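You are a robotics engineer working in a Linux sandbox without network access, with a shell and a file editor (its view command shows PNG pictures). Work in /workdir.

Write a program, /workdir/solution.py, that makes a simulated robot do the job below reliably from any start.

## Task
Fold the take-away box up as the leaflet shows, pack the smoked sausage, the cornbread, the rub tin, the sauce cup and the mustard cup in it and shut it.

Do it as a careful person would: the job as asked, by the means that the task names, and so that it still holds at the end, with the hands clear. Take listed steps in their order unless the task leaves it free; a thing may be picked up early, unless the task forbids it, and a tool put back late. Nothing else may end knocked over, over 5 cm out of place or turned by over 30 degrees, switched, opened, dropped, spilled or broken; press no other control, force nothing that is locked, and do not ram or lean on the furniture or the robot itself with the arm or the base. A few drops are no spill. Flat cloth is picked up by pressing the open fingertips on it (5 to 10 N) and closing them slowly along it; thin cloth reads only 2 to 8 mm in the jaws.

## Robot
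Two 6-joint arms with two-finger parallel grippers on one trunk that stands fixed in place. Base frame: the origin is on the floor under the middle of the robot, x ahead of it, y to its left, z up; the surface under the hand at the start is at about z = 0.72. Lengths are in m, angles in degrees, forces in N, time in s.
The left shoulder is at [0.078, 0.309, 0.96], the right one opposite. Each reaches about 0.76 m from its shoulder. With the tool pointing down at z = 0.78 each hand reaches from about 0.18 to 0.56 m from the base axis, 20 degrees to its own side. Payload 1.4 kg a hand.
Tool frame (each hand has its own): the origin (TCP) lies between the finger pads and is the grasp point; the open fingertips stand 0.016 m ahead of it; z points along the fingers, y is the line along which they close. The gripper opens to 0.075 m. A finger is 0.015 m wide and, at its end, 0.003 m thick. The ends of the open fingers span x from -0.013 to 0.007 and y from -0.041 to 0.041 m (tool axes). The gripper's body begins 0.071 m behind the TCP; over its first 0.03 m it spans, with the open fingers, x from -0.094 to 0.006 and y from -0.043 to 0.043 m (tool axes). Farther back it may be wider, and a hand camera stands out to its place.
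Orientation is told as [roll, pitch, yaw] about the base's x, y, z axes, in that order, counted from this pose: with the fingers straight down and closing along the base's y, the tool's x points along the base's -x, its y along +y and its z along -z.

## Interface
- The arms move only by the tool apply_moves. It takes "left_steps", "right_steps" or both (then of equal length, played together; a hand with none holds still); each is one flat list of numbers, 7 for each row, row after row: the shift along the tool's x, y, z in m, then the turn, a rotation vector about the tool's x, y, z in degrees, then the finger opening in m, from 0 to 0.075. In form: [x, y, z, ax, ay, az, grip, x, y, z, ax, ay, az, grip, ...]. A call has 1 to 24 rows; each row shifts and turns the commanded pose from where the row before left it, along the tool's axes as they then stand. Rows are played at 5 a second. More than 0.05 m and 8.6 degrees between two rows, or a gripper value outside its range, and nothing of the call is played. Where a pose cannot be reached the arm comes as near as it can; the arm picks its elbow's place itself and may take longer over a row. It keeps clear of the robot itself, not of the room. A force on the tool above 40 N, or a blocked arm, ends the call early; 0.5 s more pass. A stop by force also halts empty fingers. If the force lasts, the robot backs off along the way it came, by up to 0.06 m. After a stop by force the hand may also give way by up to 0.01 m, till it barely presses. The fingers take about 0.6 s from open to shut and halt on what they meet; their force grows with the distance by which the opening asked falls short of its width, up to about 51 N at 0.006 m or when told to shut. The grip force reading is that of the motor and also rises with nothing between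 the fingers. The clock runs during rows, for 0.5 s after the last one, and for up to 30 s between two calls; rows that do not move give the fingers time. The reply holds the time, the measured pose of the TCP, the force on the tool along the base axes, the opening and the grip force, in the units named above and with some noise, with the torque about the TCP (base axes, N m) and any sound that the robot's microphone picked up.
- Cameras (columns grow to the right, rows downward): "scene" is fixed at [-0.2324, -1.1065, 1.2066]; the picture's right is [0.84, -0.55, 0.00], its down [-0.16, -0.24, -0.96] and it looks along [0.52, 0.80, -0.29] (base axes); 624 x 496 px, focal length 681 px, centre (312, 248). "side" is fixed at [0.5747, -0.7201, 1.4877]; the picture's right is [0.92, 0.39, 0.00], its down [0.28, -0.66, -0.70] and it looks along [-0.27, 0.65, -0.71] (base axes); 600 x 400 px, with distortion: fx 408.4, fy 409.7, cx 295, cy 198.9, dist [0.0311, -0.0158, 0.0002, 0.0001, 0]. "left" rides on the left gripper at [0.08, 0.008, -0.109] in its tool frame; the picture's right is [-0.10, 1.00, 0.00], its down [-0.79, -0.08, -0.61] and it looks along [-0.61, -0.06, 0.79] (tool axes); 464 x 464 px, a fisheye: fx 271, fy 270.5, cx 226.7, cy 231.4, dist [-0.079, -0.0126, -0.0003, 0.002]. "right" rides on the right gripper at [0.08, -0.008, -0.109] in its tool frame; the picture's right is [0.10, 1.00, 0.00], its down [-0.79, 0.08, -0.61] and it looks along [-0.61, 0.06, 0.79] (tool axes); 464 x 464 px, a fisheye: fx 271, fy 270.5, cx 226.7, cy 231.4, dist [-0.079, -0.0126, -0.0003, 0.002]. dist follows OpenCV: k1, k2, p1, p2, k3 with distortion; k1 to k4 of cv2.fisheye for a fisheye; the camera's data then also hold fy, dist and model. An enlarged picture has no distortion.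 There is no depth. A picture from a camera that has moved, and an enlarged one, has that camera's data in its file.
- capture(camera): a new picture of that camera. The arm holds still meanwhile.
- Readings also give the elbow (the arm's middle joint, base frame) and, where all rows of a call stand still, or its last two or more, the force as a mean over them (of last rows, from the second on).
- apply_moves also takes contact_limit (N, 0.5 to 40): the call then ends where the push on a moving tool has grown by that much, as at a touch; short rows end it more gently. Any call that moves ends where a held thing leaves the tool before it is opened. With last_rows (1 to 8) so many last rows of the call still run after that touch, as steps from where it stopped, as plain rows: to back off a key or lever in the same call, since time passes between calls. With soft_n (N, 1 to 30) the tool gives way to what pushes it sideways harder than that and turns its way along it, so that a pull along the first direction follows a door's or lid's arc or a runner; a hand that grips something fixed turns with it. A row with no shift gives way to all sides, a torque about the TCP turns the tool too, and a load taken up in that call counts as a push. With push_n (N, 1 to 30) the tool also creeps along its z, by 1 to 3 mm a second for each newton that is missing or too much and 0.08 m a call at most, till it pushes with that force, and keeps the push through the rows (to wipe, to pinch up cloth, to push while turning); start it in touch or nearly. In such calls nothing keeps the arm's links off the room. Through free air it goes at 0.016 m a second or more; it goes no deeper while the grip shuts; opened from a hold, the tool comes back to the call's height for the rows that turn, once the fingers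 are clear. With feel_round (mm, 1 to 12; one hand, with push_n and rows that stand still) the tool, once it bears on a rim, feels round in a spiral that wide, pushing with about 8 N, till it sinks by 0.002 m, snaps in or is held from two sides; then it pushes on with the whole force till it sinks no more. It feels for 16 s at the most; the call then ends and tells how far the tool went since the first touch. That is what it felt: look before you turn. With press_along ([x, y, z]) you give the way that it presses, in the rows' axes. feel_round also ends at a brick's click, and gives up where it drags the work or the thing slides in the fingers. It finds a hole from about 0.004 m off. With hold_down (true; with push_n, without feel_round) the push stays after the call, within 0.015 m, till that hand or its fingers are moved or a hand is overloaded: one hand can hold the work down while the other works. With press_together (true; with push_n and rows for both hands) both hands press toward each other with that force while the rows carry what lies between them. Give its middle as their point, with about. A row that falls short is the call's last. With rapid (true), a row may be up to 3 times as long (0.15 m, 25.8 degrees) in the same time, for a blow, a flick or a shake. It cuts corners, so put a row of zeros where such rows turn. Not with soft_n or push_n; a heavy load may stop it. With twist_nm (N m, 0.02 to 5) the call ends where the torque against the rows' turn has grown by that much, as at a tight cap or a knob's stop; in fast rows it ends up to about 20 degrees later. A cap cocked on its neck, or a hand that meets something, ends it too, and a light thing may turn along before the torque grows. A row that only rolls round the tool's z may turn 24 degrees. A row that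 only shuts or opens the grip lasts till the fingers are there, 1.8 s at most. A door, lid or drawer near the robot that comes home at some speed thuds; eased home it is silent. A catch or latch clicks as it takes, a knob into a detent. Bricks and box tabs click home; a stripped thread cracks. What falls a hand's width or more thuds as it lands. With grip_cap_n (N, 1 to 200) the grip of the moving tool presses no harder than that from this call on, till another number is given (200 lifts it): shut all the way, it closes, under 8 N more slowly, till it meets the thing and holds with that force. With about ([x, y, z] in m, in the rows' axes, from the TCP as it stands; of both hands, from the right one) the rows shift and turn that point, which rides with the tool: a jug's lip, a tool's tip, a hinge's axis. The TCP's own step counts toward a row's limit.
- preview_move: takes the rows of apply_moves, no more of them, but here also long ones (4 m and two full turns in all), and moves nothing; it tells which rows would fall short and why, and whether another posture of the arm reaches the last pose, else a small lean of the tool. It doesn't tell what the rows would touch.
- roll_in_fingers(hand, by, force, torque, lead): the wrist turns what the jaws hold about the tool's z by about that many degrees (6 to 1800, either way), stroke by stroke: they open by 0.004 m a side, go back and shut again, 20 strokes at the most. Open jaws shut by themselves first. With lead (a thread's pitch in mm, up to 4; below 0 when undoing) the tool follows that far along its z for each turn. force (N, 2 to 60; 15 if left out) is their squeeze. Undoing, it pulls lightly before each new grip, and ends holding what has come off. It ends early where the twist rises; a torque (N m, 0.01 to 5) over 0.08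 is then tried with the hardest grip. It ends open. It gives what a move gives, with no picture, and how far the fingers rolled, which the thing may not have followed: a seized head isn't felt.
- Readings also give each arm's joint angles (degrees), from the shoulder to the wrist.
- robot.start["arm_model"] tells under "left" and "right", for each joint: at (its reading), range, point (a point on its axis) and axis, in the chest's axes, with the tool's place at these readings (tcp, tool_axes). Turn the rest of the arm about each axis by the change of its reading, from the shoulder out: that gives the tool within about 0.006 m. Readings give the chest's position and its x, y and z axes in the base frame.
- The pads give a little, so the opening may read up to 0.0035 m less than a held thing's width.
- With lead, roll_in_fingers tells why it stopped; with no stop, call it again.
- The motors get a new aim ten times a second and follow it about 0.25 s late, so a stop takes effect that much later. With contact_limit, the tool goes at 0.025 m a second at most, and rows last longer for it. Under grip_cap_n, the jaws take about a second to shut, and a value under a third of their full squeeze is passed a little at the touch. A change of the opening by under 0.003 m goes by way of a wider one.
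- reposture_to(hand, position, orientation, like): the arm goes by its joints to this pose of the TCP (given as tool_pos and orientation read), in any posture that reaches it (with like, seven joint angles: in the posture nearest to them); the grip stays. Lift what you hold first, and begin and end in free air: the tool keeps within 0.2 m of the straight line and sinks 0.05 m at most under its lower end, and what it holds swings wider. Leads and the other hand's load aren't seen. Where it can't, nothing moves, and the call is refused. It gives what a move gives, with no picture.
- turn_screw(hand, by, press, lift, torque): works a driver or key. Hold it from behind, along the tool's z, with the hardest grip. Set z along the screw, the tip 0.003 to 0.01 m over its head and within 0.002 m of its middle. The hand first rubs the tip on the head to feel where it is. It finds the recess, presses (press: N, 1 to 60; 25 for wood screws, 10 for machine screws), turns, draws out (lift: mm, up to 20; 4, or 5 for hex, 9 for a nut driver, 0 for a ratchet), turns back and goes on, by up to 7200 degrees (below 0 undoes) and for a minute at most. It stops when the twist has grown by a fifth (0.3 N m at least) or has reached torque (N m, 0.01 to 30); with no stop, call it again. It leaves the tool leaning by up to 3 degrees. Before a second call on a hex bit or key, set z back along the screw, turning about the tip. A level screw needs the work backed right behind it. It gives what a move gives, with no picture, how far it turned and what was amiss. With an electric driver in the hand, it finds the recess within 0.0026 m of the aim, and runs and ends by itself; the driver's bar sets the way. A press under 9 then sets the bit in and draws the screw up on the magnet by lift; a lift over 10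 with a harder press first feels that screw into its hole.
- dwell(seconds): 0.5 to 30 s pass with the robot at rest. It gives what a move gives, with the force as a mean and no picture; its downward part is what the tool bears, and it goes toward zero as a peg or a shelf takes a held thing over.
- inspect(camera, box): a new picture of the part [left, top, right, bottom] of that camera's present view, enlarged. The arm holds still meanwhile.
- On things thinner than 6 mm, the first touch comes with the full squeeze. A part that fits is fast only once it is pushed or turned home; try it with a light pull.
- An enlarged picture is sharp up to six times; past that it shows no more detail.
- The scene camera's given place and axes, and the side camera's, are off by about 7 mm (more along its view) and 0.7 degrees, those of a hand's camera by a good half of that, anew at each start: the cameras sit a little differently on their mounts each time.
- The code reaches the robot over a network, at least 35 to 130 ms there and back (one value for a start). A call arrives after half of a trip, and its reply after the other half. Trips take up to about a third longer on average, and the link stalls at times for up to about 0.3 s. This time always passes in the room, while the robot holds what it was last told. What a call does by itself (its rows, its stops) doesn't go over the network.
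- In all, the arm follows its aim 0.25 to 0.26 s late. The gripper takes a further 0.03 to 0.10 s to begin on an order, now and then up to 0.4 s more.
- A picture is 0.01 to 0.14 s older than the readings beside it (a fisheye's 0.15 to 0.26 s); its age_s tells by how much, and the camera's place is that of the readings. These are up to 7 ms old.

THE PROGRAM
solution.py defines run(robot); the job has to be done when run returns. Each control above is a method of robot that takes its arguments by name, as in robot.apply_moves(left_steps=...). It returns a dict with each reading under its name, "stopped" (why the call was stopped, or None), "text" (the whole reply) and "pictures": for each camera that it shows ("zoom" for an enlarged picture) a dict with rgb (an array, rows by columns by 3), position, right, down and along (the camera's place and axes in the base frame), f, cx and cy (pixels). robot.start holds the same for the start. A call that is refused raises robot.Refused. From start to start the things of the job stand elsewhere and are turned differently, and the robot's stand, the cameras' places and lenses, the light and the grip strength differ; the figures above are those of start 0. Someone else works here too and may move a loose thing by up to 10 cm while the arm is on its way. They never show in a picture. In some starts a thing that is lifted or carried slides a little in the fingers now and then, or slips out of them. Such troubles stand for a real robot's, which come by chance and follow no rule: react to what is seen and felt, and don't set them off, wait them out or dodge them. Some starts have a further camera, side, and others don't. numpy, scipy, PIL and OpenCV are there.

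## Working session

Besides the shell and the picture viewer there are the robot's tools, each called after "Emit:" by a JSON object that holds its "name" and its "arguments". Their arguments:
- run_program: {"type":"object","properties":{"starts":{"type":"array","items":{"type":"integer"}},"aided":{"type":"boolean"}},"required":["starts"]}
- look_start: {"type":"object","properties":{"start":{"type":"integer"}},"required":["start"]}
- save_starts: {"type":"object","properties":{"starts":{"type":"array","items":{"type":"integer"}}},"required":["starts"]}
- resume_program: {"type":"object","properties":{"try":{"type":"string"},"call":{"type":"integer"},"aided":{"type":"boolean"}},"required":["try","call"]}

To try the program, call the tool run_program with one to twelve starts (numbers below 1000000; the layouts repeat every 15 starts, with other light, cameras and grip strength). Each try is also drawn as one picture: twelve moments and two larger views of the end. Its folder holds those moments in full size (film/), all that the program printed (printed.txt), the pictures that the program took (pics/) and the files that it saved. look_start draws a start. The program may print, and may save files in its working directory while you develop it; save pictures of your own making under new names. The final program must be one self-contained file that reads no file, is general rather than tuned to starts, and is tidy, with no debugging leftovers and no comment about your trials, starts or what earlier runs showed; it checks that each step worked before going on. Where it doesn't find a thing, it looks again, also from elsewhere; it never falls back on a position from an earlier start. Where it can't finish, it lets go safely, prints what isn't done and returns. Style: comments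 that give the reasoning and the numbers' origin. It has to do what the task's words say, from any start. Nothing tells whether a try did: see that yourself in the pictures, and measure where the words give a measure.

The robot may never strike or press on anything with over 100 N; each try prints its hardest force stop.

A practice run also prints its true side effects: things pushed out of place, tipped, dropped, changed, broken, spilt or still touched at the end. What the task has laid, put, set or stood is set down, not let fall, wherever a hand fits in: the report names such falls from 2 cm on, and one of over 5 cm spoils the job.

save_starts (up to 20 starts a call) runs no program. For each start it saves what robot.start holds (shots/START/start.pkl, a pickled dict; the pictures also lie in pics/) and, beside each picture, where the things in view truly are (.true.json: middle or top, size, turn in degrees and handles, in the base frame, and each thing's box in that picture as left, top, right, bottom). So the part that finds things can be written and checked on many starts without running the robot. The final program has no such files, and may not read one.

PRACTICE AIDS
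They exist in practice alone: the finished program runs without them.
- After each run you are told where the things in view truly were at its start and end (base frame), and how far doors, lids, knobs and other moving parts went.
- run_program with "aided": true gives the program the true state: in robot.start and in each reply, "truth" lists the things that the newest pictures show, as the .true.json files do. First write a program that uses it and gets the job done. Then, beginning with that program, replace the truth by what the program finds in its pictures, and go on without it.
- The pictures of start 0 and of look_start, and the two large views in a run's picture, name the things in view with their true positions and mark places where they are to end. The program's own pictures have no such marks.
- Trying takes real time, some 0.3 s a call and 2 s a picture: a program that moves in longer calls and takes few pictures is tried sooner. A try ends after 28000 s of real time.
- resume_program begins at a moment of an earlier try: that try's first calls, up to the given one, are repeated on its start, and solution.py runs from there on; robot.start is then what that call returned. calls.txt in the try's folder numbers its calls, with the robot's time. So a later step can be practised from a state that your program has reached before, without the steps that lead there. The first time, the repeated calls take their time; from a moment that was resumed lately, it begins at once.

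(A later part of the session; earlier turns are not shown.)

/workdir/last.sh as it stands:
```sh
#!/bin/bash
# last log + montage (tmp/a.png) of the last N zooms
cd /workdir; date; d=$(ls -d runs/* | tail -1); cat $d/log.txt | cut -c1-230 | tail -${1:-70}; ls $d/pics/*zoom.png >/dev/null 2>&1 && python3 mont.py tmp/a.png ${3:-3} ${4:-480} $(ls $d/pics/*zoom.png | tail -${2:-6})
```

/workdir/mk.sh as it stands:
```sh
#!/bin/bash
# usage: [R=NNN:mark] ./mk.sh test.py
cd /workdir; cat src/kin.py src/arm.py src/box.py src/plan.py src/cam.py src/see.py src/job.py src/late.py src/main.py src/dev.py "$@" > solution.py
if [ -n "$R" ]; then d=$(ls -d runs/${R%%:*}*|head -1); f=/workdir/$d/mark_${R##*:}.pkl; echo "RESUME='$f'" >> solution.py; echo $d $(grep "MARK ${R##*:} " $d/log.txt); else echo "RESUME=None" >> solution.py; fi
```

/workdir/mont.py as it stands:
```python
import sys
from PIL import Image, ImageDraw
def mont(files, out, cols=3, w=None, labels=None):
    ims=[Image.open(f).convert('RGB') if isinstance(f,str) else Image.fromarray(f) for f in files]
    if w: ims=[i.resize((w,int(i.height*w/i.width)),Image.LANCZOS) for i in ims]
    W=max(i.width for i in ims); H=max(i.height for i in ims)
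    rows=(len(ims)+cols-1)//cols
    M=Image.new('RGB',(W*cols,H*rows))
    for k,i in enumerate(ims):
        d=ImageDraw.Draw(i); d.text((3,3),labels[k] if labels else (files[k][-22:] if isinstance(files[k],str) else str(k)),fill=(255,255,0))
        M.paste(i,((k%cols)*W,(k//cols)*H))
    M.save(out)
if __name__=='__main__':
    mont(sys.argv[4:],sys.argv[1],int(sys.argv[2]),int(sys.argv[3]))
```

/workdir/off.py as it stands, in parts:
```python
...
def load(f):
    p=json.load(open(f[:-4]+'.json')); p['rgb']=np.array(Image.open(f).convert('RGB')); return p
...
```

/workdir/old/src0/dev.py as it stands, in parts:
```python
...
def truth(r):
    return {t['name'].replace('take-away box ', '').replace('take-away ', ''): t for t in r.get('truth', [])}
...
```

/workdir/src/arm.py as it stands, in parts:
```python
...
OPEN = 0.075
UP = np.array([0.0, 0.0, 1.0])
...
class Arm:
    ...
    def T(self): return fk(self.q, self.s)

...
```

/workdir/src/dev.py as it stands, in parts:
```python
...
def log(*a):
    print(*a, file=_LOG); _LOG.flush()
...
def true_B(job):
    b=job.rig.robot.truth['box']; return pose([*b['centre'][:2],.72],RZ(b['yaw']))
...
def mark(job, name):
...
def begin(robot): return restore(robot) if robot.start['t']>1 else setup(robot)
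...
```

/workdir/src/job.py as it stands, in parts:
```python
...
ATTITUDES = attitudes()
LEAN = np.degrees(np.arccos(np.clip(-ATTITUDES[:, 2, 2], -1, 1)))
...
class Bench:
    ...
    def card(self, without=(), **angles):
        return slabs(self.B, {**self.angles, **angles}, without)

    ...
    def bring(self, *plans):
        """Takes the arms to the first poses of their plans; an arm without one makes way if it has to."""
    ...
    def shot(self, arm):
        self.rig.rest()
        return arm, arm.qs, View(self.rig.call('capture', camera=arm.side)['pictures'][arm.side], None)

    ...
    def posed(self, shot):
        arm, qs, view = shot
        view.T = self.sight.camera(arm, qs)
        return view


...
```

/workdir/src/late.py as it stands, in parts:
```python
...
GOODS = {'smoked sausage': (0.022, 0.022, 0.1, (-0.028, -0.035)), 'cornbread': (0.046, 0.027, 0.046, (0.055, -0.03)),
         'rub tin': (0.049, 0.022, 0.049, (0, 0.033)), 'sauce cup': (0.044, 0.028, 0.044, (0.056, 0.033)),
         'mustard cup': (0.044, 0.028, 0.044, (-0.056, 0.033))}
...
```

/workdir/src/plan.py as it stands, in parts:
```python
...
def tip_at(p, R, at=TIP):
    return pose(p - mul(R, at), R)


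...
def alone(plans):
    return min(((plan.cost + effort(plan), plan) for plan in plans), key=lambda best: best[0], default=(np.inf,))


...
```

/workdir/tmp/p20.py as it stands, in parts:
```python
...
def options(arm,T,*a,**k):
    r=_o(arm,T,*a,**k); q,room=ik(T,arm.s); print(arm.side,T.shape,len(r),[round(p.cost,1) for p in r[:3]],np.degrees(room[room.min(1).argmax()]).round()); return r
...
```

Emit:
{"name": "resume_program", "arguments": {"try": "runs/069_start20", "call": 756, "aided": true}}

```text
start 20: the program ran to its end; ended at 1488 s after 38 calls; force stops 0; side effects: none; picture: runs/075_start20/film.png
truly, at the start (base frame, m): take-away box middle [0.45, -0.016, 0.721], turned -175.0 degrees; smoked sausage middle [0.361, 0.318, 0.739], turned 168.0 degrees; take-away box inside top [0.45, -0.018, 0.723], turned -175.0 degrees; cornbread middle [0.479, 0.293, 0.741], turned 78.0 degrees; rub tin middle [0.501, -0.447, 0.739], turned -97.0 degrees; sauce cup middle [0.332, -0.426, 0.742], turned -97.0 degrees; mustard cup middle [0.416, -0.437, 0.742], turned -97.0 degrees; take-away box right lid wing middle [0.352, -0.255, 0.721], turned to 0.0 degrees (shut 90.0, open 0.0); take-away box right back ear middle [0.332, -0.142, 0.721], turned to 0.0 degrees (shut 90.0, open 0.0); take-away box right front ear middle [0.313, 0.087, 0.721], turned to -0.0 degrees (shut 90.0, open 0.0); take-away box lid middle [0.469, -0.242, 0.721], turned to 0.0 degrees (shut 90.0, open 0.0); take-away box back wall middle [0.46, -0.132, 0.721], turned to -0.0 degrees (shut 90.0, open 0.0); take-away box right side middle [0.322, -0.027, 0.721], turned to 0.0 degrees (shut 90.0, open 0.0); take-away box lid flap middle [0.478, -0.347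, 0.721], turned to 0.0 degrees (shut 90.0, open 0.0); take-away box front wall middle [0.44, 0.099, 0.721], turned to -0.0 degrees (shut 90.0, open 0.0); take-away box wall top middle [0.438, 0.129, 0.721], turned to -0.0 degrees (shut 90.0, open 0.0)
truly, at the end (base frame, m): take-away box middle [0.378, 0.04, 0.721], turned -149.0 degrees; smoked sausage middle [0.381, 0.089, 0.734], turned -151.0 degrees; rub tin middle [0.402, 0.015, 0.734], turned -92.0 degrees; mustard cup middle [0.462, 0.047, 0.742], turned -71.0 degrees; take-away box lid middle [0.382, 0.034, 0.771], turned to 94.4 degrees (shut 90.0, open 0.0); take-away box wall top middle [0.333, 0.114, 0.775], turned to 87.3 degrees (shut 90.0, open 0.0); take-away box inner wall middle [0.335, 0.11, 0.749], turned to 91.9 degrees (shut 90.0, open 0.0); take-away box lid flap middle [0.337, 0.107, 0.746], turned to 85.4 degrees (shut 90.0, open 0.0); take-away box right lid wing middle [0.299, -0.013, 0.751], turned to 96.2 degrees (shut 90.0, open 0.0); take-away box front wall middle [0.331, 0.116, 0.748], turned to 89.5 degrees (shut 90.0, open 0.0); take-away box right side middle [0.291, -0.013, 0.748], turned to 90.4 degrees (shut 90.0, open 0.0); take-away box back wall middle [0.425, -0.037, 0.748], turned to 87.8 degrees (shut 90.0, open 0.0); take-away box left lid wing middle [0.462, 0.086, 0.75], turned to 93.3 degrees (shut 90.0, open 0.0); take-away box right back ear middle [0.361, -0.071, 0.748], turned to 89.5 degrees (shut 90.0, open 0.0); take-away box left side middle [0.465, 0.093, 0.748], turned to 90.0 degrees (shut 90.0, open 0.0); take-away box left back ear middle [0.484, 0.005, 0.748], turned to 89.5 degrees (shut 90.0, open 0.0)
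truly, parts that move: take-away box right lid wing turns from 90 (shut) to 0 (open) degrees: 0 at the start, 0 to 96.5 on the way, 96.2 at the end; take-away box right back ear turns from 90 (shut) to 0 (open) degrees: 0 at the start, 0 to 90 on the way, 89.5 at the end; take-away box right front ear turns from 90 (shut) to 0 (open) degrees: -0 at the start, -0 to -0 on the way, -0 at the end; take-away box lid turns from 90 (shut) to 0 (open) degrees: 0 at the start, -0.3 to 94.5 on the way, 94.4 at the end; take-away box back wall turns from 90 (shut) to 0 (open) degrees: -0 at the start, -0 to 90.5 on the way, 87.8 at the end; take-away box right side turns from 90 (shut) to 0 (open) degrees: 0 at the start, 0 to 90.4 on the way, 90.4 at the end; take-away box lid flap turns from 90 (shut) to 0 (open) degrees: 0 at the start, 0 to 93.7 on the way, 85.4 at the end; take-away box front wall turns from 90 (shut) to 0 (open) degrees: -0 at the start, -0 to 90.5 on the way, 89.5 at the end
```

```bash
cd /workdir; ./last.sh 22 8 4 360
```

```text
PLAN shut 1.0 ['r', 'l']
764 t1412 felt l 3,-86,44 e 3,-2,-1 F -1,-1,4 w12 g13 |  
768 t1419 pinned l 3,-82,61 e 3,-1,0 F -4,-5,17 w9 g0 | front=90 
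773 t1428 115>111 r 3,45,170 e 3,5,-2 F -1,1,1 w0 g35 l 2,-82,61 e 3,-1,0 F -4,-4,16 w9 g0 | lid=23 
775 t1431 155>146 r 3,-10,123 e 3,6,15 F 3,5,10 w0 g34 l 2,-83,60 e 3,-2,-0 F -3,-6,16 w8 g0 | lid=61 front=90 flap=50 back=88 | dB 2,1 -1
777 t1435 152>140 r 1,0,130 e 1,13,17 F 3,4,3 w0 g35 l 1,-89,57 e 1,-8,-1 F -3,-6,15 w9 g0 | lid=63 front=90 flap=83 back=83 
779 t1438 165>169 r 8,-22,79 e 8,1,-11 F -2,2,2 w0 g35 l 1,-88,56 e 1,-8,-2 F -3,-4,17 w10 g0 | top=85 flap=93 lid=85 inner=94 back=88 wing-=94 
781 t1440 169>179 r 22,-23,59 e 22,3,-23 F 0,1,6 w0 g35 l 1,-89,56 e 1,-8,-2 F -3,-5,15 w10 g0 | top=88 lid=94 inner=92 flap=84 backE+=90 
784 t1446 181>180 r 23,-25,56 e 23,4,-1 F 4,4,19 w0 g35 l -0,-132,153 e -0,-1,3 F 1,0,-0 w10 g0 | lid=92 flap=87 front=90 back=90 
787 t1455 eased r -0,-27,159 e -0,3,1 F 1,-0,-1 w0 g35 | lid=94 top=87 flap=85 back=88 | dB -6,-2 -1
789 t1481 later |  
  look 793 l s22 n41 0.77 [11. -0.  1.] [ 0.1 -0.   1.6]
793 t1487 measure lid 87 (1 views) !lid 87/94 !top 82/87 !inner 98/92 !wing- 101/93 |  
794 t1487 shut |  
MARK s14 794
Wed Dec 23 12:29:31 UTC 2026
```

View /workdir/tmp/a.png

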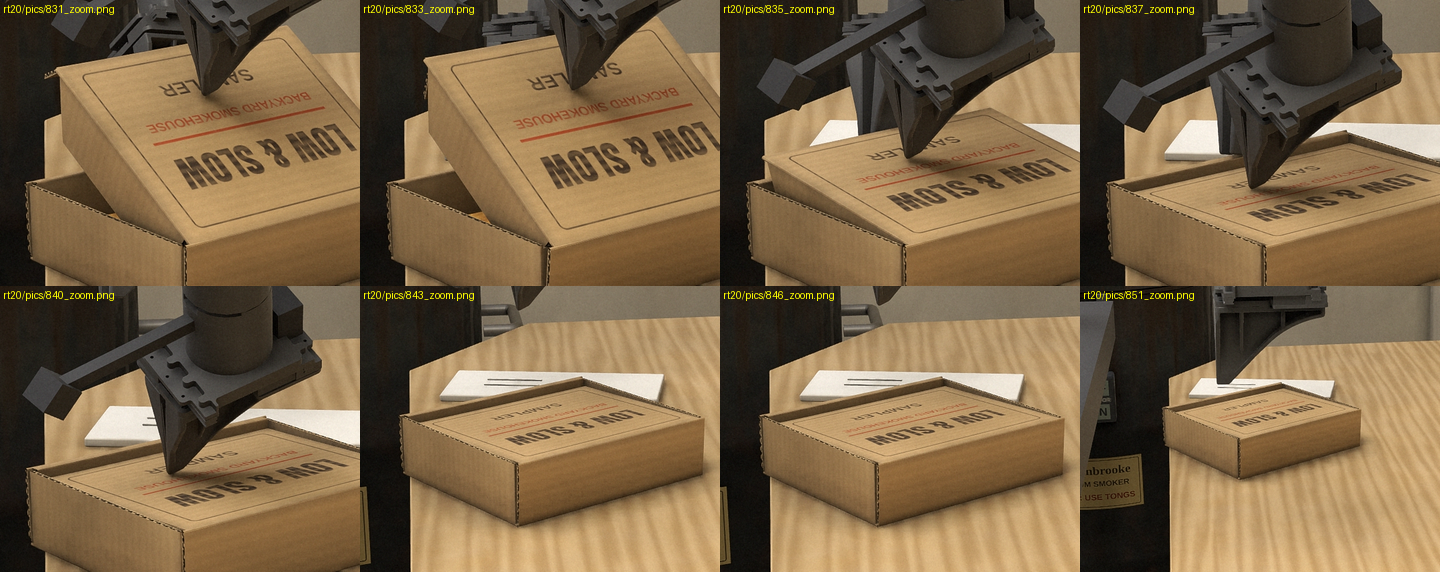

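```bash
cd /workdir; cat src/main.py; sed -n 1,300p src/job.py
```

```text
# ---------------------------------------------------------------- the job, step by step

EARS = ('front ear+', 'front ear-', 'back ear+', 'back ear-')
# The leaflet's steps. Within one the order is free. For each part: the angles it is to leave, and the least that will do.
STEPS = [{'side+': ({'side+': 93}, 90), 'side-': ({'side-': 93}, 90)},
         {ear: ({ear: 88}, 87 if 'back' in ear else 82) for ear in EARS},
         {'edge': ({'inner': 11}, 8)},
         {'front': ({'front': 90, 'top': 90, 'inner': 90}, 255)},
         {'flap': ({'flap': 56}, 50)},
         {'wing+': ({'wing+': 98}, 93), 'wing-': ({'wing-': 98}, 93)},
         {'raise': ({'back': 42, 'lid': 0}, 25)}]
FOLD_TO = {'wing': 170, 'flap': 110}
HOMES = {'wing': (0.52, 0.09, 145), 'raise': (0.43, 0, 197), 'shut': (0.4, -0.07, 200)}
GOOD = 3.0
LIFTED = 11


class Job(Packer):
    def plan(self, part):
        if part in EARS:
            tuck = self.plan_tuck(part)
            if self.angles[part] > TWISTED:
                return tuck
            twist = self.plan_ear(part)
            return (max(twist[0], tuck[0]), *twist[1:])
        if part.startswith('side'):
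            stroke = self.plan_side(part)
            if self.angles[part] > LIFTED:
                return stroke
            pinch = self.plan_pinch(part)
            return (max(pinch[0], stroke[0]), *pinch[1:])
        special = {'edge': lambda: self.plan_pinch('inner'), 'front': self.plan_front, 'raise': self.plan_raise, 'shut': self.plan_shut}
        return special.get(part, lambda: self.plan_pinch(part))()

    def reached(self, part):
        goal, least = next(step[part] for step in STEPS if part in step)
        return sum(self.angles[name] for name in (('front', 'top', 'inner') if part == 'edge' else goal)) >= least

    def slides(self, shifts, turns):
        """Those poses near the present one to which the box can be slid straight, clear of all else and well on the table."""
        places = unfold(self.angles)
        rim = apply(np.array([places[name] for name in MARK_PANEL[MARK_CREASE == '']]), MARK_MIDDLE[MARK_CREASE == ''])
        at = lambda t: pose(self.B[:3, 3] + t * np.c_[shifts, np.zeros(len(shifts))], RZ(t * turns) @ self.B[:3, :3])
        room = [clearance(apply(at(t)[:, None], rim), self.fixed).min(1) for t in (0, 0.33, 0.67, 1)]
        # The floor has to bear the pins, and the blank's middle, which lies toward the lid, must not come near the edge.
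        borne = self.inland(apply(at(1)[:, None], [[0, -0.05, 0], [0, 0.12, 0]])).min(1) > 0.055
        borne &= self.inland(apply(at(1)[:, None], [[x, y, 0] for x in (-0.09, 0.09) for y in (-0.08, 0.08)])).min(1) > 0
        return borne & (np.min(room[1:3], 0) > np.minimum(room[0], 0) - 0.004) & (room[3] > np.minimum(room[0], 0.004)), at(1)

    def place_for(self, parts, later):
        """The pose of the box from which one of these parts can be done well, and as many as may be of the others and the
        later ones, each given with the angles that it will start from."""
        B, angles, rng = self.B, self.angles, np.random.default_rng(0)

        def cost(goal, part, state, rough=True):
            self.B, self.angles, self.rough = goal, state, rough
            try:
                return self.plan(part)[0]
            finally:
                self.B, self.angles, self.rough = B, angles, False

        # The search starts from where the box is and from where the arms do such a part best, the lid to the same side.
        x, y, yaw = HOMES.get(parts[0].rstrip('+-'), (0.43, 0, 185))
        y, yaw = (y, yaw) if B[1, 1] < 0 else (-y, 180 - yaw)
        tried, centres = [], np.array([(0, 0, 0), (x - B[0, 3], y - B[1, 3], np.degrees(logm(RZ(yaw) @ B[:3, :3].T)[2]))])
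        for spread, count in (([0.06, 0.07, 14], 110), ([0.025, 0.03, 8], 50), ([0.012, 0.015, 4], 25)):
            moves = centres[rng.integers(len(centres), size=2000)] + rng.normal(size=(2000, 3)) * spread
            free, goals = self.slides(moves[:, :2], moves[:, 2])
            for move, goal in list(zip(moves[free], goals[free]))[:count]:
                costs = np.sort([min(cost(goal, part, angles), 60) for part in parts])
                score = 2 * costs[0] + np.minimum(costs[1:], 2 * GOOD).sum() / 2 + 3 * norm(move[:2]) + abs(move[2]) / 80
                for part, state in later:
                    score += min(cost(goal, part, state) if score < min(tried, default=[np.inf])[0] + 3 else np.inf, 2 * GOOD) / 3
                tried.append((score, *move))
            centres = np.array(sorted(tried)[:4] or [(0, 0, 0, 0)])[:, 1:]
        best = NOTHING
        for _, *move in sorted(tried)[:8]:
            goal = self.slides(np.array([move[:2]]), np.array(move[2:]))[1][0]
            best = min(best, (min(cost(goal, part, angles, False) for part in parts) + self.plan_leg(goal)[0] / 3, goal), key=lambda b: b[0])
            if best[0] < GOOD:
                break
        return best

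    def plan_leg(self, goal):
        """A drag to the goal or, where no hand reaches that far in one go, part of the way."""
        legs = []
        for share in (1, 0.6, 0.35):
            stop = between(self.B, goal, np.array([share]))[0]
            cost, *plan = self.plan_drag(stop)
            legs.append((cost + 6 * (1 - share), stop, *plan))
        return min(legs, key=lambda leg: leg[0])

    def move_box(self, goal):
        for _ in range(4):
            cost, *leg = self.plan_leg(goal)
            if cost > 30:
                return
            self.drag(*leg)
            if norm(offset(self.B, goal) / [0.015, 0.015, 1, 1, 1, rad(6)]) < 1:
                return

    def choose(self, parts, later):
        """The part that goes best and its plans, after moving the box if none goes well where it lies."""
        for moves_left in (2, 1, 0):
            best, part = min(((self.plan(part), part) for part in parts), key=lambda b: b[0][0])
            log('PLAN', part, '%.1f' % best[0], [p.arm.side[0] for p in best[1:]])
            if best[0] < GOOD or not moves_left:
                break
            better = self.place_for(parts, later)
            log('PLACE %.1f' % better[0], *([better[1][:2, 3].round(3), np.degrees(np.arctan2(better[1][1, 0], better[1][0, 0])).round()] if better[1:] else []))
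            if not better[0] < best[0] - 1.5:
                break
            self.move_box(better[1])
        if best[0] > 30:
            raise Trouble('no way is found to fold the ' + part)
        return part, best[1:]

    def hovers(self, plan):
        return norm(offset(plan.arm.aim, self.B @ plan.T[0]) / np.repeat([0.03, 0.15], 3)) < 1

    def crease(self, name, plan):
        """Pinches a panel up, and folds it on pass by pass."""
        for _ in range(9):
            if not self.hovers(plan):
                self.bring(plan)
                self.look(plan.arm)
            if self.angles[name] <= LIFTED:
                self.pinch_up(name, plan)
            elif name.startswith('side'):
                return
            else:
                self.crimp(name, plan, FOLD_TO[name.rstrip('+-')])
            if self.reached(name):
                return

    def do(self, part, plans):
        if part in EARS:
            (self.tuck_ear if self.angles[part] > TWISTED else self.fold_ear)(part, *plans)
        elif len(plans) == 2 and part.startswith('side'):
            self.fold_side(part, *plans)
        elif part == 'edge':
            self.bring(*plans)
            self.look(plans[0].arm)
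            self.pinch_up('inner', *plans)
        elif part == 'front':
            self.roll_front(*plans)
        elif part == 'raise':
            self.raise_lid(*plans)
        elif part == 'shut':
            self.shut_lid(*plans)
        else:
            self.crease(part, *plans)

    def ahead(self, i):
        """The next few parts after step i, each with the angles that it will start from."""
        state, later = dict(self.angles), []
        for k, step in enumerate(STEPS[i:]):
            later += [(part, dict(state)) for part in step if k]
            for goal, _ in step.values():
                state.update(goal)
        return later[:4]

    def review(self, part):
        """Finds the box again, and what has become of the creases that work on this part may have moved."""
        names = {'edge': ['inner'], 'front': ['front', 'top', 'inner'], 'raise': ['back'], 'shut': ['back', 'lid'], None: ['floor']}.get(part, [part])
        if part in EARS:
            names.insert(0, PANELS[part][0])
        for i, name in enumerate(names):
            self.measure(None, name, names[i + 1:])

    def fold_up(self, i):
        step = STEPS[i]
        for _ in range(3 * len(step) + 3):
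            parts = [part for part in step if not self.reached(part)]
            if not parts:
                return
            part = None
            try:
                part, plans = self.choose(parts, self.ahead(i))
                self.do(part, plans)
            except Trouble as trouble:
                log('TROUBLE', trouble)
                if 'no way is found' in str(trouble):
                    raise
                self.recover()
                self.sight.loosen(0.01, 3)
                self.review(part)
        if not all(map(self.reached, step)):
            raise Trouble('not folded far enough: ' + ', '.join(part for part in step if not self.reached(part)))


# ---------------------------------------------------------------- getting about and looking

ATTITUDES = attitudes()
LEAN = np.degrees(np.arccos(np.clip(-ATTITUDES[:, 2, 2], -1, 1)))
# The angles at which a crease may be found; the others go from 0 to 100.
SPAN = {'side': (0, 125), 'front ear': (-48, 100), 'back ear': (-48, 100), 'wing': (0, 115), 'back': (0, 92), 'lid': (-12, 92)}
SURE = 12


class Bench:
    """The two arms, and what is known of the box and the things round it."""

    def __init__(self, robot):
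        self.rig = Rig(robot)
        self.sight = Sight(self.rig.arms)
        self.B = np.eye(4)
        self.angles = {name: 0.0 for name in PANELS if name != 'floor'}
        self.fixed, self.bare, self.rough = [], None, False

    def card(self, without=(), **angles):
        return slabs(self.B, {**self.angles, **angles}, without)

    def hinge(self, name, **angles):
        """Frame of a crease: origin on it, x along the parent panel outward, z the parent's inner normal, y along it."""
        parent, point, out, _ = PANELS[name]
        return self.B @ unfold({**self.angles, **angles})[parent] @ pose([*point, CARD / 2], turn(2, np.arctan2(out[1], out[0])))

    def inland(self, p):
        """How far inside the bare table these points lie."""
        cells = np.clip(np.rint((p[..., :2] - GRID[0, 0, :2]) / CELL).astype(int), 0, np.array(self.bare.shape) - 1)
        return self.bare[cells[..., 0], cells[..., 1]]

    def home(self, arm):
        return ik(pose([0.3, -0.36 * arm.s, 0.95], DOWN), arm.s)[0]

    def travel(self, arm, goal, grip=None, margin=0.015):
        other = self.rig.other(arm)
        way = route(arm, goal, self.card() + self.fixed, balls(other.qd, other.s, other.grip), margin)
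        if way is None:
            raise Trouble('no free way for the %s arm' % arm.side)
        for q in way:
            arm.swing(q, grip=grip)
        self.rig.run()

    def bring(self, *plans):
        """Takes the arms to the first poses of their plans; an arm without one makes way if it has to."""
        rig = self.rig
        rig.run()
        if rig.adrift:
            self.resync()
        things = self.card() + self.fixed
        now = {arm: balls(arm.qd, arm.s, arm.grip) for arm in rig.arms}
        goal, grips = {plan.arm: plan.q[0] for plan in plans}, {plan.arm: plan.grip for plan in plans}
        for arm in rig.arms:
            if arm not in goal and arm_gap(now[arm], plans[0].C).min() < 0.05:
                goal[arm] = self.home(arm)
        for order in ([*goal], [*goal][::-1]):
            where, ways = dict(now), []
            for arm in order:
                there = balls(goal[arm], arm.s, grips.get(arm, arm.grip))
                ways.append(route(arm, goal[arm], things, where[rig.other(arm)]) if arm_gap(there, where[rig.other(arm)]) > 0.01 else None)
                where[arm] = there
                if ways[-1] is None:
                    break
            else:
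                for arm, way in zip(order, ways):
                    for q in way:
                        arm.swing(q, grip=grips.get(arm))
                    rig.run()
                return
        for arm in sorted(rig.arms, key=lambda arm: -arm.aim[2, 3]):
            self.travel(arm, self.home(arm))
        for plan in plans:
            self.travel(plan.arm, plan.q[0], plan.grip)

    def recover(self):
        """After a step that went wrong: both hands let go and rise, and their commands are set anew."""
        rig = self.rig
        for arm in rig.arms:
            arm.rows, arm.qd, arm.push = [], arm.q, np.zeros(3)
            arm.stay(3, grip=min(arm.width + 0.03, OPEN) if arm.width > 0.001 else 0)
            T = arm.T
            rises = [pose(h * UP + d * unit([0.06, -0.3 * arm.s, T[2, 3]] - T[:3, 3])) @ T for h in (max(0.85 - T[2, 3], 0.01), 0.05) for d in (0, 0.03, 0.07)]
            arm.line(next((U for U in rises if ik(U, arm.s)[1] > 0.03), T), v=0.1)
        try:
            rig.run(grip_cap_n=200)
        except Trouble:
            pass
        self.resync()

    def resync(self):
        for arm in self.rig.arms:
            self.rig.sync(arm, [pose(h * UP) @ fk(arm.qs, arm.s) for h in (0.005, 0.02, 0.04)] + [fk(self.home(arm), arm.s)])
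        self.rig.adrift = False

    def shot(self, arm):
        self.rig.rest()
        return arm, arm.qs, View(self.rig.call('capture', camera=arm.side)['pictures'][arm.side], None)

    def believe(self, x, P):
        self.sight.x, self.sight.P, self.B = x, P, box_pose(x[12:])
        for arm in self.rig.arms:
            off = x[self.sight.joints(arm)]
            arm.qd, arm.off = arm.qd + off - arm.off, off

    def adopt(self, match):
        self.believe(match.x, match.P)
        self.angles = {name: angle * (abs(angle) > 3) for name, angle in match.angles.items()}

    def fit(self, shot, without=(), place=None, **guess):
        """Creases that have been folded creep and get knocked, so their angles are fitted along with the box's pose."""
        angles = {**self.angles, **guess}
        spreads = {name: 7 if name in guess else 2 * bool(angle) for name, angle in angles.items()}
        if angles['back']:
            spreads['lid'] = max(spreads['lid'], 4)
        return self.sight.weigh(shot, angles, spreads, without, place)

    def locate(self, shot, without=(), reaches=(0.02, 0.045, 0.07)):
        """The best match of the box in a picture, sought farther and farther from where it was. A true one mostly scores
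        over 25 with four marks in five found; a false one seldom reaches 10."""
        best, rng = self.fit(shot, without), np.random.default_rng(0)
        for reach in reaches:
            if best.score > 20 and best.share > 0.7:
                break
            places = self.sight.x[12:] + rng.normal(size=(int(reach ** 2 * 1e4) + 3, 3)) * [reach, reach, 4 * reach]
            found = max((self.fit(shot, without, place) for place in places), key=lambda match: match.score)
            if found.score > max(best.score + 5, SURE):
                best = found
        return best

    def look(self, arm):
        """Sets the box's pose right for this hand, in the middle of a step."""
        self.sight.loosen(0.002, 0.6)
        before, match = self.B, self.locate(self.shot(arm), reaches=(0.02, 0.045))
        if match.score > SURE:
            self.adopt(match)
        if match.score < -3 or norm(self.B[:3, 3] - before[:3, 3]) > 0.025:
            raise Trouble('the box is not where it was')

    def vantage(self, name, eyes):
        """Points a hand at a panel from where it shows well, and from another side than the earlier eyes. Returns the arm."""
        target = apply(self.B @ unfold(self.angles)[name], [*np.mean(PANELS[name][3], 0), 0])
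        T, plans = np.concatenate([tip_at(target, ATTITUDES[LEAN < 40][::5], [0, 0, d]) for d in (0.15, 0.2)]), []
        for arm in self.rig.arms:
            ways = unit(apply(T, MOUNTS[arm.s][:3, 3]) - target)
            alike = np.max([np.clip(ways @ unit(eye - target), 0, 1) ** 6 for eye in eyes] + [0 * ways[:, 0]], 0)
            for plan in options(arm, T[:, None], OPEN, 4 * alike + 0.5 * (np.arange(len(T)) >= len(T) / 2), [self.card()], self.fixed, 10):
                marks = Marks(apply(inv(self.B) @ plan.T[0], MOUNTS[arm.s][:3, 3]), self.angles)
                plan.cost += 2 - 0.2 * min((marks.panel == name).sum(), 10) + 2 * effort(plan)
                plans.append(plan)
        if not plans:
            raise Trouble('no hand gets to look at the ' + name)
        plan = alone(plans)[1]
        self.bring(plan)
        return plan.arm

    def measure(self, arm, name, unsure=()):
        """Finds the box, and the angle that a crease has kept by trying it all over its span. Where the arm's picture
        leaves that open, or no arm is given, a hand goes to look from elsewhere."""
        low, high = SPAN.get(name.rstrip('+-'), (0, 100))
        grid, eyes, found = np.arange(low, high + 1.0), [], False
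        belief = 1.5 * np.exp(-((grid - self.angles.get(name, 0)) / 15) ** 2)
        for _ in range(4):
            arm = self.vantage(name, eyes) if eyes or not arm else arm
            self.sight.loosen(0.002, 0.6)
            shot = self.shot(arm)
            eyes.append(self.sight.camera(*shot[:2])[:3, 3])
            match = self.locate(shot, [name, *unsure])
            if match.score < SURE:
                continue
            found = True
            if name == 'floor':
                return self.adopt(match)
            self.believe(match.x, self.sight.P)
            fits = [self.fit(shot, unsure, **{name: angle}) for angle in grid[::12]]
            scores = np.max([f.score - 0.5 * (grid - f.angles[name]) ** 2 / (f.spreads[name] ** 2 + 7) for f in fits], 0)
            belief += np.maximum(scores, scores.max() - 12)
            angle = grid[belief.argmax()]
            self.adopt(min(fits, key=lambda f: abs(f.angles[name] - angle) - f.score / 2))
            self.angles[name] = angle * (abs(angle) > 3)
            if belief.max() - belief[np.abs(grid - angle) > 9].max() > 3:
                return
        if not found:
            raise Trouble('the box is not to be seen')

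    def lookout(self, arm, inward, height=1.05):
        """A pose high over the table, turned that many degrees toward the other arm."""
        R = RZ(inward * arm.s)
        return pose(np.array([0.06, -0.3 * arm.s, height]) + 0.3 * R[:, 0], R @ RY(-12) @ DOWN)

    def survey(self):
        """Finds the cameras' mounts, the blank, the joints' offsets and what else stands on the table."""
        rig, sight = self.rig, self.sight
        shots = [(arm, arm.qs, View(rig.robot.start['pictures'][arm.side], None)) for arm in rig.arms]
        for arm in rig.arms:
            rig.sync(arm, [self.lookout(arm, a, h) for h in (1.05, 1.0) for a in (-28, -10, 10)])
        for rounds in (((-28, 38), (38, -28)), ((0, 12), (-50, 55))):
            for turns in rounds:
                for arm, inward in zip(rig.arms, turns):
                    arm.swing(ik(self.lookout(arm, inward), arm.s)[0])
                shots += [self.shot(arm) for arm in rig.arms]
            for arm in rig.arms:
                mounts = [find_mount(view, arm.s, arm.width) for by, _, view in shots if by is arm]
                sight.mounts[arm.s] = max(mounts, key=lambda mount: mount[1])[0]
            fits = [(self.fit(shot, place=place), shot) for shot in shots[2:] for place in spot_blank(self.posed(shot))]
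            match, first = max(fits, key=lambda fit: fit[0].score)
            if match.score > 30:
                break
        if match.score < SURE:
            raise Trouble('the blank is not to be seen')
        self.adopt(match)
        for shot in shots[::-1]:
            match = self.fit(shot)
            if shot is not first and match.score > SURE:
                self.adopt(match)
        self.views = [self.posed(shot) for shot in shots]
        self.fixed, self.bare = map_table(self.views)

    def posed(self, shot):
        arm, qs, view = shot
        view.T = self.sight.camera(arm, qs)
        return view


# ---------------------------------------------------------------- folding

REACH = {'side': 0.053, 'inner': 0.0507, 'wing': 0.045, 'flap': 0.046}
NOTHING = (np.inf,)
PIN = 13
CREASE = 0.004
TWISTED = 35
TUCK = {'front ear': 146, 'back ear': 154}


class Folder(Bench):
    def holds(self, arm, spots, card, widths=(OPEN,)):
        """Ways to pin the flat card with the fingertips."""
        R = (self.B[:3, :3] @ RZ(np.arange(0, 360, 15))[:, None] @ RY([0, 15, -15, 30, -30, 45, -45]) @ DOWN).reshape(-1, 3, 3)
        p = apply(self.B, [[[*spot, h] for h in (0.085, CARD)] for spot in spots])
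        T = tip_at(p[:, None], R[None, :, None]).reshape(-1, 2, 4, 4)
        cost = np.tile(0.5 * (1 - R[:, 2, 2] ** 2), len(spots)) + np.repeat(short(self.inland(p[:, 1]), 0.04, 0.055), len(R))
        return [plan for width in widths for plan in
                options(arm, T, width, cost + 3 * (OPEN - width), [[], card], self.fixed, 700, self.B, [0 * UP, -PIN * UP])]

    def with_hold(self, plans, spots, card, widths=(OPEN,)):
        """The best of these plans for one arm together with a way for the other to pin the box, on one of the spots."""
        if not plans:
            return NOTHING
        other = self.rig.other(plans[0].arm)
        if self.rough:
            # A hand pins well up to 0.5 m from its arm's column.
            return (alone(plans)[0] + short(0.58 - norm(apply(self.B, np.c_[spots, np.zeros(len(spots))]) - [0.06, -0.3 * other.s, TABLE]).min(), 0, 0.08),)
        return pair(plans, self.holds(other, spots, card, widths))

    def press(self, plan):
        self.look(plan.arm)
        T = self.B @ plan.T[1]
        plan.arm.line(pose(0.01 * UP) @ T).line(T, v=0.04).stay(2, push=-3 * UP, at=TIP).stay(3, push=-PIN * UP)

    def check_pinned(self, arm):
        if apply(arm.T, TIP)[2] > TABLE + 0.012 or arm.force[2] < 0.4 * -arm.push[2]:
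            raise Trouble('the %s hand does not pin the card' % arm.side)

    def lift(self, plan):
        plan.arm.stay(2, push=np.zeros(3)).line(self.B @ plan.T[0])
        self.rig.run()

    def plan_pinch(self, name, roll=36):
        H, r = self.hinge(name), REACH[name.rstrip('+-')]
        # The inner fingertip's place and the jaws' opening: over the panel, down, rolled, and at the end of the fold.
        inside, widths = r + 0.007 - OPEN, np.array([OPEN, OPEN, 0.05, 0.015])
        ways, costs = [], []
        for along in (0, -0.03, 0.03):
            bare = short(self.inland(apply(H, [inside + OPEN, along, 0])), 0.002, 0.012)
            spots = apply(H, [[inside, along, 0.07], [inside, along, 0], [inside, along, 0], [inside if name == 'inner' else -r, along, 0]])
            for lean in (0, -12, 12, -24, 24, -36, 36):
                for side in (1, -1):
                    R = H[:3, :3] @ RY([0, 0, -roll, -roll]) @ RX(lean) @ RZ(90 * side) @ DOWN
                    ways.append(tip_at(spots, R, TIP + np.outer(widths, [0, side / 2, 0])))
                    costs.append((lean / 30) ** 2 + abs(along) * 5 + bare)
        ways = np.array(ways)
        pushes = np.outer([0, 22, 20, 16], -UP)
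        card = self.card([name, 'top', 'front'], **{side: min(self.angles[side], 88) for side in ('side+', 'side-')})
        return alone([p for arm in self.rig.arms for p in options(arm, ways, widths, np.array(costs), [card] * 4, self.fixed, 8, self.B, pushes)])

    def pinch_up(self, name, plan, roll=30):
        """Lifts a flat panel with one hand: one fingertip pins the card inside the crease, the other squeezes
        the panel's cut edge and takes it along as the hand rolls."""
        arm, side = plan.arm, 1 - 2 * (plan.index % 2)
        H, T, inner = self.hinge(name), self.B @ plan.T[1], TIP + [0, side * OPEN / 2, 0]
        # A leaning fingertip lands on its corner, and the outer one has 3 mm farther to go than the inner.
        T = pose((0.0065 * abs(T[2, 0]) + 0.0015) * UP) @ T
        self.approach(arm, tip_at(apply(T, inner), rv(rad(2.3) * H[:3, 1]) @ T[:3, :3], inner))
        width = OPEN - 0.011
        pin = np.array([0, side * width / 2, 0])
        arm.stay(3, push=-5 * UP, at=TIP + 0.3 * pin).stay(1, grip=width)
        self.rig.run(grip_cap_n=8)
        self.note('closed', arm)
```

```bash
cd /workdir; sed -n 1,62p src/cam.py; grep -n "^def \|^class \|    def " src/see.py; sed -n '/^CELL/,$p' src/see.py
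```

```text
# ---------------------------------------------------------------- pictures

# The hand cameras' nominal mounts, and the silhouette of a finger as they see it (tool axes, y from the pad outward).
MOUNTS = {s: pose([0.08, -0.0077 * s, -0.1096], RZ(-5.58 * s) @ RY(-37.73) @ RZ(90)) for s in (1, -1)}
FINGER = np.array([[-.0381, 0, -.03], [-.0066, 0, .016], [.0066, 0, .016], [.0066, .0027, .016], [.007, .00716, -.0113], [.007, .02117, -.045]])


class View:
    """A hand camera's fisheye picture, with the camera's pose T."""

    def __init__(self, picture, T):
        self.T, self.k = T, np.array([1, *picture['dist']])[::-1]
        self.f, self.c = np.array([picture['f'], picture['fy']]), np.array([picture['cx'], picture['cy']])
        self.rgb = np.asarray(picture['rgb'], np.float32) + 1
        red, green, blue = cv2.split(cv2.GaussianBlur(self.rgb, (0, 0), 0.7))
        # Blue over red is blind to shade: about 0.55 on the wood, 0.06 more on the card, 0.9 or more on greys and whites.
        self.pale, self.light = blue / red, np.log(self.rgb.mean(-1))
        warm = (self.pale < 0.78) & (self.pale > 0.36) & (red > 45) & (green > 0.68 * red) & (green < red)
        # Card in shade is darker and redder; the hands and the picture's corners are dark grey.
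        self.brown = np.float32((self.pale < np.interp(red, [55, 110], [0.58, 0.78])) & (self.pale > 0.25) & (red > 25) & (green > 0.55 * red) & (green < red))
        self.hand = np.float32(cv2.morphologyEx(np.uint8((self.brown == 0) & (red < 110)), cv2.MORPH_OPEN, np.ones((4, 4))))
        self.warm = cv2.erode(cv2.morphologyEx(np.uint8(warm), cv2.MORPH_CLOSE, np.ones((3, 3))), np.ones((4, 4))).astype(np.float32)

    def pix(self, X):
        d = (X - self.T[:3, 3]) @ self.T[:3, :3]
        r = norm(d[..., :2]) + 1e-12
        t = np.arctan2(r, d[..., 2])
        return d[..., :2] * (t * np.polyval(self.k, np.minimum(t, 1.25) ** 2) / r)[..., None] * self.f + self.c

    def ray(self, uv):
        m = (uv - self.c) / self.f
        t = r = norm(m) + 1e-12
        for _ in range(12):
            t = r / np.polyval(self.k, np.minimum(t, 1.25) ** 2)
        return np.concatenate([m * (np.sin(t) / r)[..., None], np.cos(t)[..., None]], -1) @ self.T[:3, :3].T

    def hit(self, uv, z):
        d = self.ray(uv)
        return self.T[:3, 3] + d * (z - self.T[2, 3]) / np.minimum(d[..., 2:], -1e-3)

    def sample(self, X, *images):
        uv = np.float32(self.pix(X)).reshape(len(X), -1, 2)
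        return [cv2.remap(image, uv[..., 0], uv[..., 1], cv2.INTER_LINEAR).reshape(X.shape[:-1] + image.shape[2:]) for image in images]


def moved(T, d):
    return pose(T[:3, 3] + d[:3], rv(d[3:]) @ T[:3, :3])


def offset(T, U):
    return np.r_[U[:3, 3] - T[:3, 3], logm(U[:3, :3] @ T[:3, :3].T)]


def slope(f, x, h=1e-6):
    y = f(x)
    return np.array([f(x + h * e) - y for e in np.eye(len(x))]).T / h


def pieces(a, b, length, trim=0.0):
    """A line cut into short pieces: their middles and spans."""
8:def lineage(name):
13:def outline():
33:def first_card(eye, X, places):
46:class Marks:
50:    def __init__(self, eye, angles, without=()):
88:def evidence(view, marks):
124:def best_fit(odds, J, mean, covariance, starts):
151:class Match:
155:    def __init__(self, view, T, prior, angles, spreads, without=(), starts=400):
181:def best_places(maps, points, weights, yaws):
196:def spot_blank(view):
207:def map_table(views):
238:def box_pose(b):
242:class Sight:
245:    def __init__(self, arms):
250:    def joints(self, arm):
253:    def camera(self, arm, qs, x=None):
256:    def loosen(self, shift, degrees):
259:    def weigh(self, shot, angles, spreads, without=(), place=None):
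CELL = 0.005
GRID = np.stack(np.broadcast_arrays(np.arange(0, 0.95, CELL)[:, None], np.arange(-0.7, 0.9, CELL), TABLE + CARD), -1)


def best_places(maps, points, weights, yaws):
    """For each turn of a pattern of points, its best place on the table: (score, [x, y, turn]). weights(R) gives
    one weight for each point and map."""
    found = []
    for yaw in yaws:
        cells = np.rint(points @ RZ(yaw)[:2, :2].T / CELL).astype(int)
        n, score = np.abs(cells).max(), 0
        for image, weight in zip(maps, weights(RZ(yaw))):
            kernel = np.zeros((2 * n + 1, 2 * n + 1), np.float32)
            np.add.at(kernel, tuple(cells.T + n), weight)
            score = score + cv2.filter2D(image, -1, kernel, borderType=cv2.BORDER_CONSTANT)
        found.append((score.max(), np.r_[GRID.reshape(-1, 3)[score.argmax(), :2], rad(yaw)]))
    return found


def spot_blank(view):
    """Likely poses of the flat blank, best first: where its outline runs along a rise in paleness, seen from above."""
    pale, warm = view.sample(GRID, view.pale, view.warm)
    valid = cv2.erode(np.float32(warm > 0.99), np.ones((3, 3)))
    rise = [cv2.GaussianBlur(np.clip(g, -0.02, 0.02) * valid, (0, 0), 1.6) for g in np.gradient(pale)]
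    marks = Marks(10 * UP, {})
    found = best_places(rise, marks.X[marks.rim, :2], lambda R: (np.cross(UP, marks.spans[marks.rim]) @ R.T).T, range(0, 360, 3))
    peaks = [f for i, f in enumerate(found) if f[0] >= max(found[(i + j) % len(found)][0] for j in range(-3, 4))]
    return [place for _, place in sorted(peaks, key=lambda f: -f[0])[:3]]


def map_table(views):
    """The leaflet and the two boards as cuboids, and for each cell of GRID how far inside the bare table it lies."""
    wood = white = 0
    for view in views:
        bright = view.rgb.min(-1) > 0.8 * np.median(view.rgb[..., 0][view.warm > 0]) if view.warm.any() else False
        sheet = cv2.morphologyEx(np.uint8(bright & (view.pale > 0.8)), cv2.MORPH_CLOSE, np.ones((5, 5)))
        # What is printed on the leaflet or lies on a board belongs to it.
        for rim in cv2.findContours(sheet, cv2.RETR_EXTERNAL, cv2.CHAIN_APPROX_SIMPLE)[0]:
            if cv2.contourArea(rim) < 30000:
                cv2.fillPoly(sheet, [rim], 1)
        a, b = view.sample(GRID, view.warm * (1 - sheet), np.float32(sheet))
        wood, white = wood + a, white + b
    things = []
    evidence = np.clip(white - wood, -2, 2)
    # The leaflet, 0.42 m wide, leans back by 27 degrees from its foot and is 0.29 m long; the boards are 0.1 by 0.25 m.
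    for low, high, yaws, lean, half in (((0, -.21), (.04, .21), range(-60, 101, 2), 27, (.05, .215, .145)),
                                        *[((-.05, -.12), (.05, .12), range(0, 180, 3), 0, (.052, .127, .018))] * 2):
        points = np.stack(np.meshgrid(*[np.arange(a - (0.0575 if lean else 0.0175), b + 0.02, CELL) for a, b in zip(low, high)]), -1).reshape(-1, 2)
        inside = ((points > low) & (points < high)).all(1)
        weight = np.where(inside, 1.0, -0.7 * (points[:, 0] < 0.04 if lean else 1))
        score, place = max(best_places([evidence], points, lambda R: [weight], yaws), key=lambda f: f[0])
        if score > 0.3 * inside.sum():
            foot = box_pose(place)
            things.append((foot @ pose([0, 0, 0], RY(lean)) @ pose([half[0] * bool(lean), 0, half[2]]), np.array(half)))
            local = apply(inv(foot), GRID)
            covered = (local[..., 0] > -0.01) if lean else (np.abs(local[..., :2]) < np.add(high, 0.01)).all(-1)
            evidence = np.where(covered & (np.abs(local[..., 1]) < 0.21 + local[..., 0] * bool(lean)), 0, evidence).astype(np.float32)
    bare = cv2.morphologyEx(np.uint8(wood > 0.9), cv2.MORPH_OPEN, np.ones((7, 7)))
    return things, (cv2.distanceTransform(bare, cv2.DIST_L2, 5) - cv2.distanceTransform(1 - bare, cv2.DIST_L2, 5)) * CELL


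def box_pose(b):
    return pose([b[0], b[1], TABLE], turn(2, b[2]))


class Sight:
    """A Kalman filter over what the pictures tell: each arm's joint offsets, and the box's place and turn."""

    def __init__(self, arms):
        self.arms, self.mounts = arms, dict(MOUNTS)
        self.x = np.zeros(15)
        self.P = np.diag(np.r_[np.tile(rad([1.2, 1.2, 1.2, 1.5, 1.5, 2.5]), 2), 0.05, 0.05, 0.15] ** 2)

    def joints(self, arm):
        return np.arange(6) + 6 * self.arms.index(arm)

    def camera(self, arm, qs, x=None):
        return fk(qs + (self.x if x is None else x)[self.joints(arm)], arm.s) @ self.mounts[arm.s]

    def loosen(self, shift, degrees):
        self.P[12:, 12:] += np.diag([shift, shift, rad(degrees)]) ** 2

    def weigh(self, shot, angles, spreads, without=(), place=None):
        """What a picture makes of the state: a Match, with the new state x and its covariance P. With a place, the box is
        sought near that one instead of where it was."""
        arm, qs, view = shot
        x0, P, own = self.x, self.P.copy(), self.joints(arm)
        if place is not None:
            x0 = np.r_[x0[:12], place]
            P[12:, 12:] += np.diag([0.01, 0.01, rad(4)]) ** 2
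        # Play in the gears and sag leave about 0.1 degrees a joint unexplained, partly changing with the posture.
        P[own, own] += rad(0.12) ** 2
        relative = lambda x: inv(box_pose(x[12:])) @ self.camera(arm, qs, x)
        T = relative(x0)
        J = slope(lambda x: offset(T, relative(x)), x0)
        noise = J[:, own] @ J[:, own].T * rad(0.1) ** 2 + np.diag([0.0004] * 3 + [0.0015] * 3) ** 2
        match, x = Match(view, T, J @ P @ J.T + noise, angles, spreads, without), x0
        for _ in range(3):
            J = slope(lambda x: offset(match.T, relative(x)), x)
            K = P @ J.T @ np.linalg.inv(J @ P @ J.T + noise)
            x = x0 + K @ (J @ (x - x0) - offset(match.T, relative(x)))
        match.x, match.P = x, P - K @ (J @ P @ J.T + noise - match.after) @ K.T
        return match
```

```bash
cd /workdir; ls runs/*/survey.pkl; ls shots/0 shots/0/pics; python - <<'E'
import json,glob
for s in range(15):
    seen={}
    for f in glob.glob('/workdir/shots/%d/pics/*.true.json'%s):
        d=json.load(open(f)); d=d if isinstance(d,list) else d.get('things',d)
        for t in d:
            if 'take-away' not in t['name']: seen[t['name']]=t
    print(s,' | '.join('%s %s %s'%(n[:7],[round(x,2) for x in t['centre'][:2]],round(t['yaw']) if n[:2] in('sm','co') else '') for n,t in sorted(seen.items())))
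print(list(seen.values())[:2])
E
```

```text
runs/037_start16/survey.pkl
runs/037_start18/survey.pkl
runs/037_start19/survey.pkl
runs/037_start20/survey.pkl
runs/037_start21/survey.pkl
runs/037_start22/survey.pkl
shots/0:
pics
start.pkl

shots/0/pics:
000_left.json
000_left.png
000_left.true.json
000_right.json
000_right.png
000_right.true.json
000_scene.json
000_scene.png
000_scene.true.json
000_side.json
000_side.png
000_side.true.json
0 cornbre [0.59, 0.29] 16 | mustard [0.38, -0.41]  | rub tin [0.29, -0.41]  | sauce b [0.38, -0.41]  | sauce c [0.46, -0.41]  | serving [0.57, 0.37]  | smoked  [0.55, 0.41] 106
1 cornbre [0.59, 0.44] 116 | mustard [0.41, -0.44]  | rub tin [0.49, -0.44]  | sauce b [0.41, -0.44]  | sauce c [0.32, -0.43]  | serving [0.52, 0.4]  | smoked  [0.48, 0.38] -154
2 cornbre [0.61, 0.34] 60 | mustard [0.65, -0.41]  | rub tin [0.74, -0.39]  | sauce c [0.57, -0.42]  | serving [0.55, 0.38]  | smoked  [0.51, 0.4] 150Traceback (most recent call last):
  File "<stdin>", line 8, in <module>
  File "<stdin>", line 8, in <genexpr>
KeyError: 'yaw'
```

```bash
cd /workdir; cat > t22.py <<'E'
def main(robot):
    job,rig,L,R=begin(robot); sp=rig.robot
    pics=[(s,sp.start['pictures'][s]) for s in('left','right')]
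    out=dict(T=[v.T for v in job.views],rgb=[np.uint8(v.rgb-1) for v in job.views],pics=dict(pics),truth=dict(sp.truth),fixed=job.fixed,close=[])
    mark(job,'s0'); log([ (f[0][:2,3].round(2),f[1][2]) for f in job.fixed], true_B(job)[:2,3], [n for n in GOODS if n not in sp.truth])
    for name in('smoked sausage','cornbread','rub tin','mustard cup'):
        if name not in sp.truth: continue
        p=np.array(sp.truth[name]['centre']); T=tip_at(p+0.085*UP,ATTITUDES[::3])
        b=alone([q for a in rig.arms for q in options(a,T[:,None],OPEN,(LEAN[::3]/30)**2,[job.card()],job.fixed[:1],5)])
        log(name,p,b[0].round(1) if b[1:] else None)
        if b[0]<10:
            job.bring(b[1]); v=job.posed(job.shot(b[1].arm)); out['close'].append((name,b[1].arm.side,v.T,np.uint8(v.rgb-1),dict(sp.truth)))
    out['truth']=dict(sp.truth); pickle.dump(out,open('goods.pkl','wb'))
E
./mk.sh t22.py
```

```text
(no output)
```

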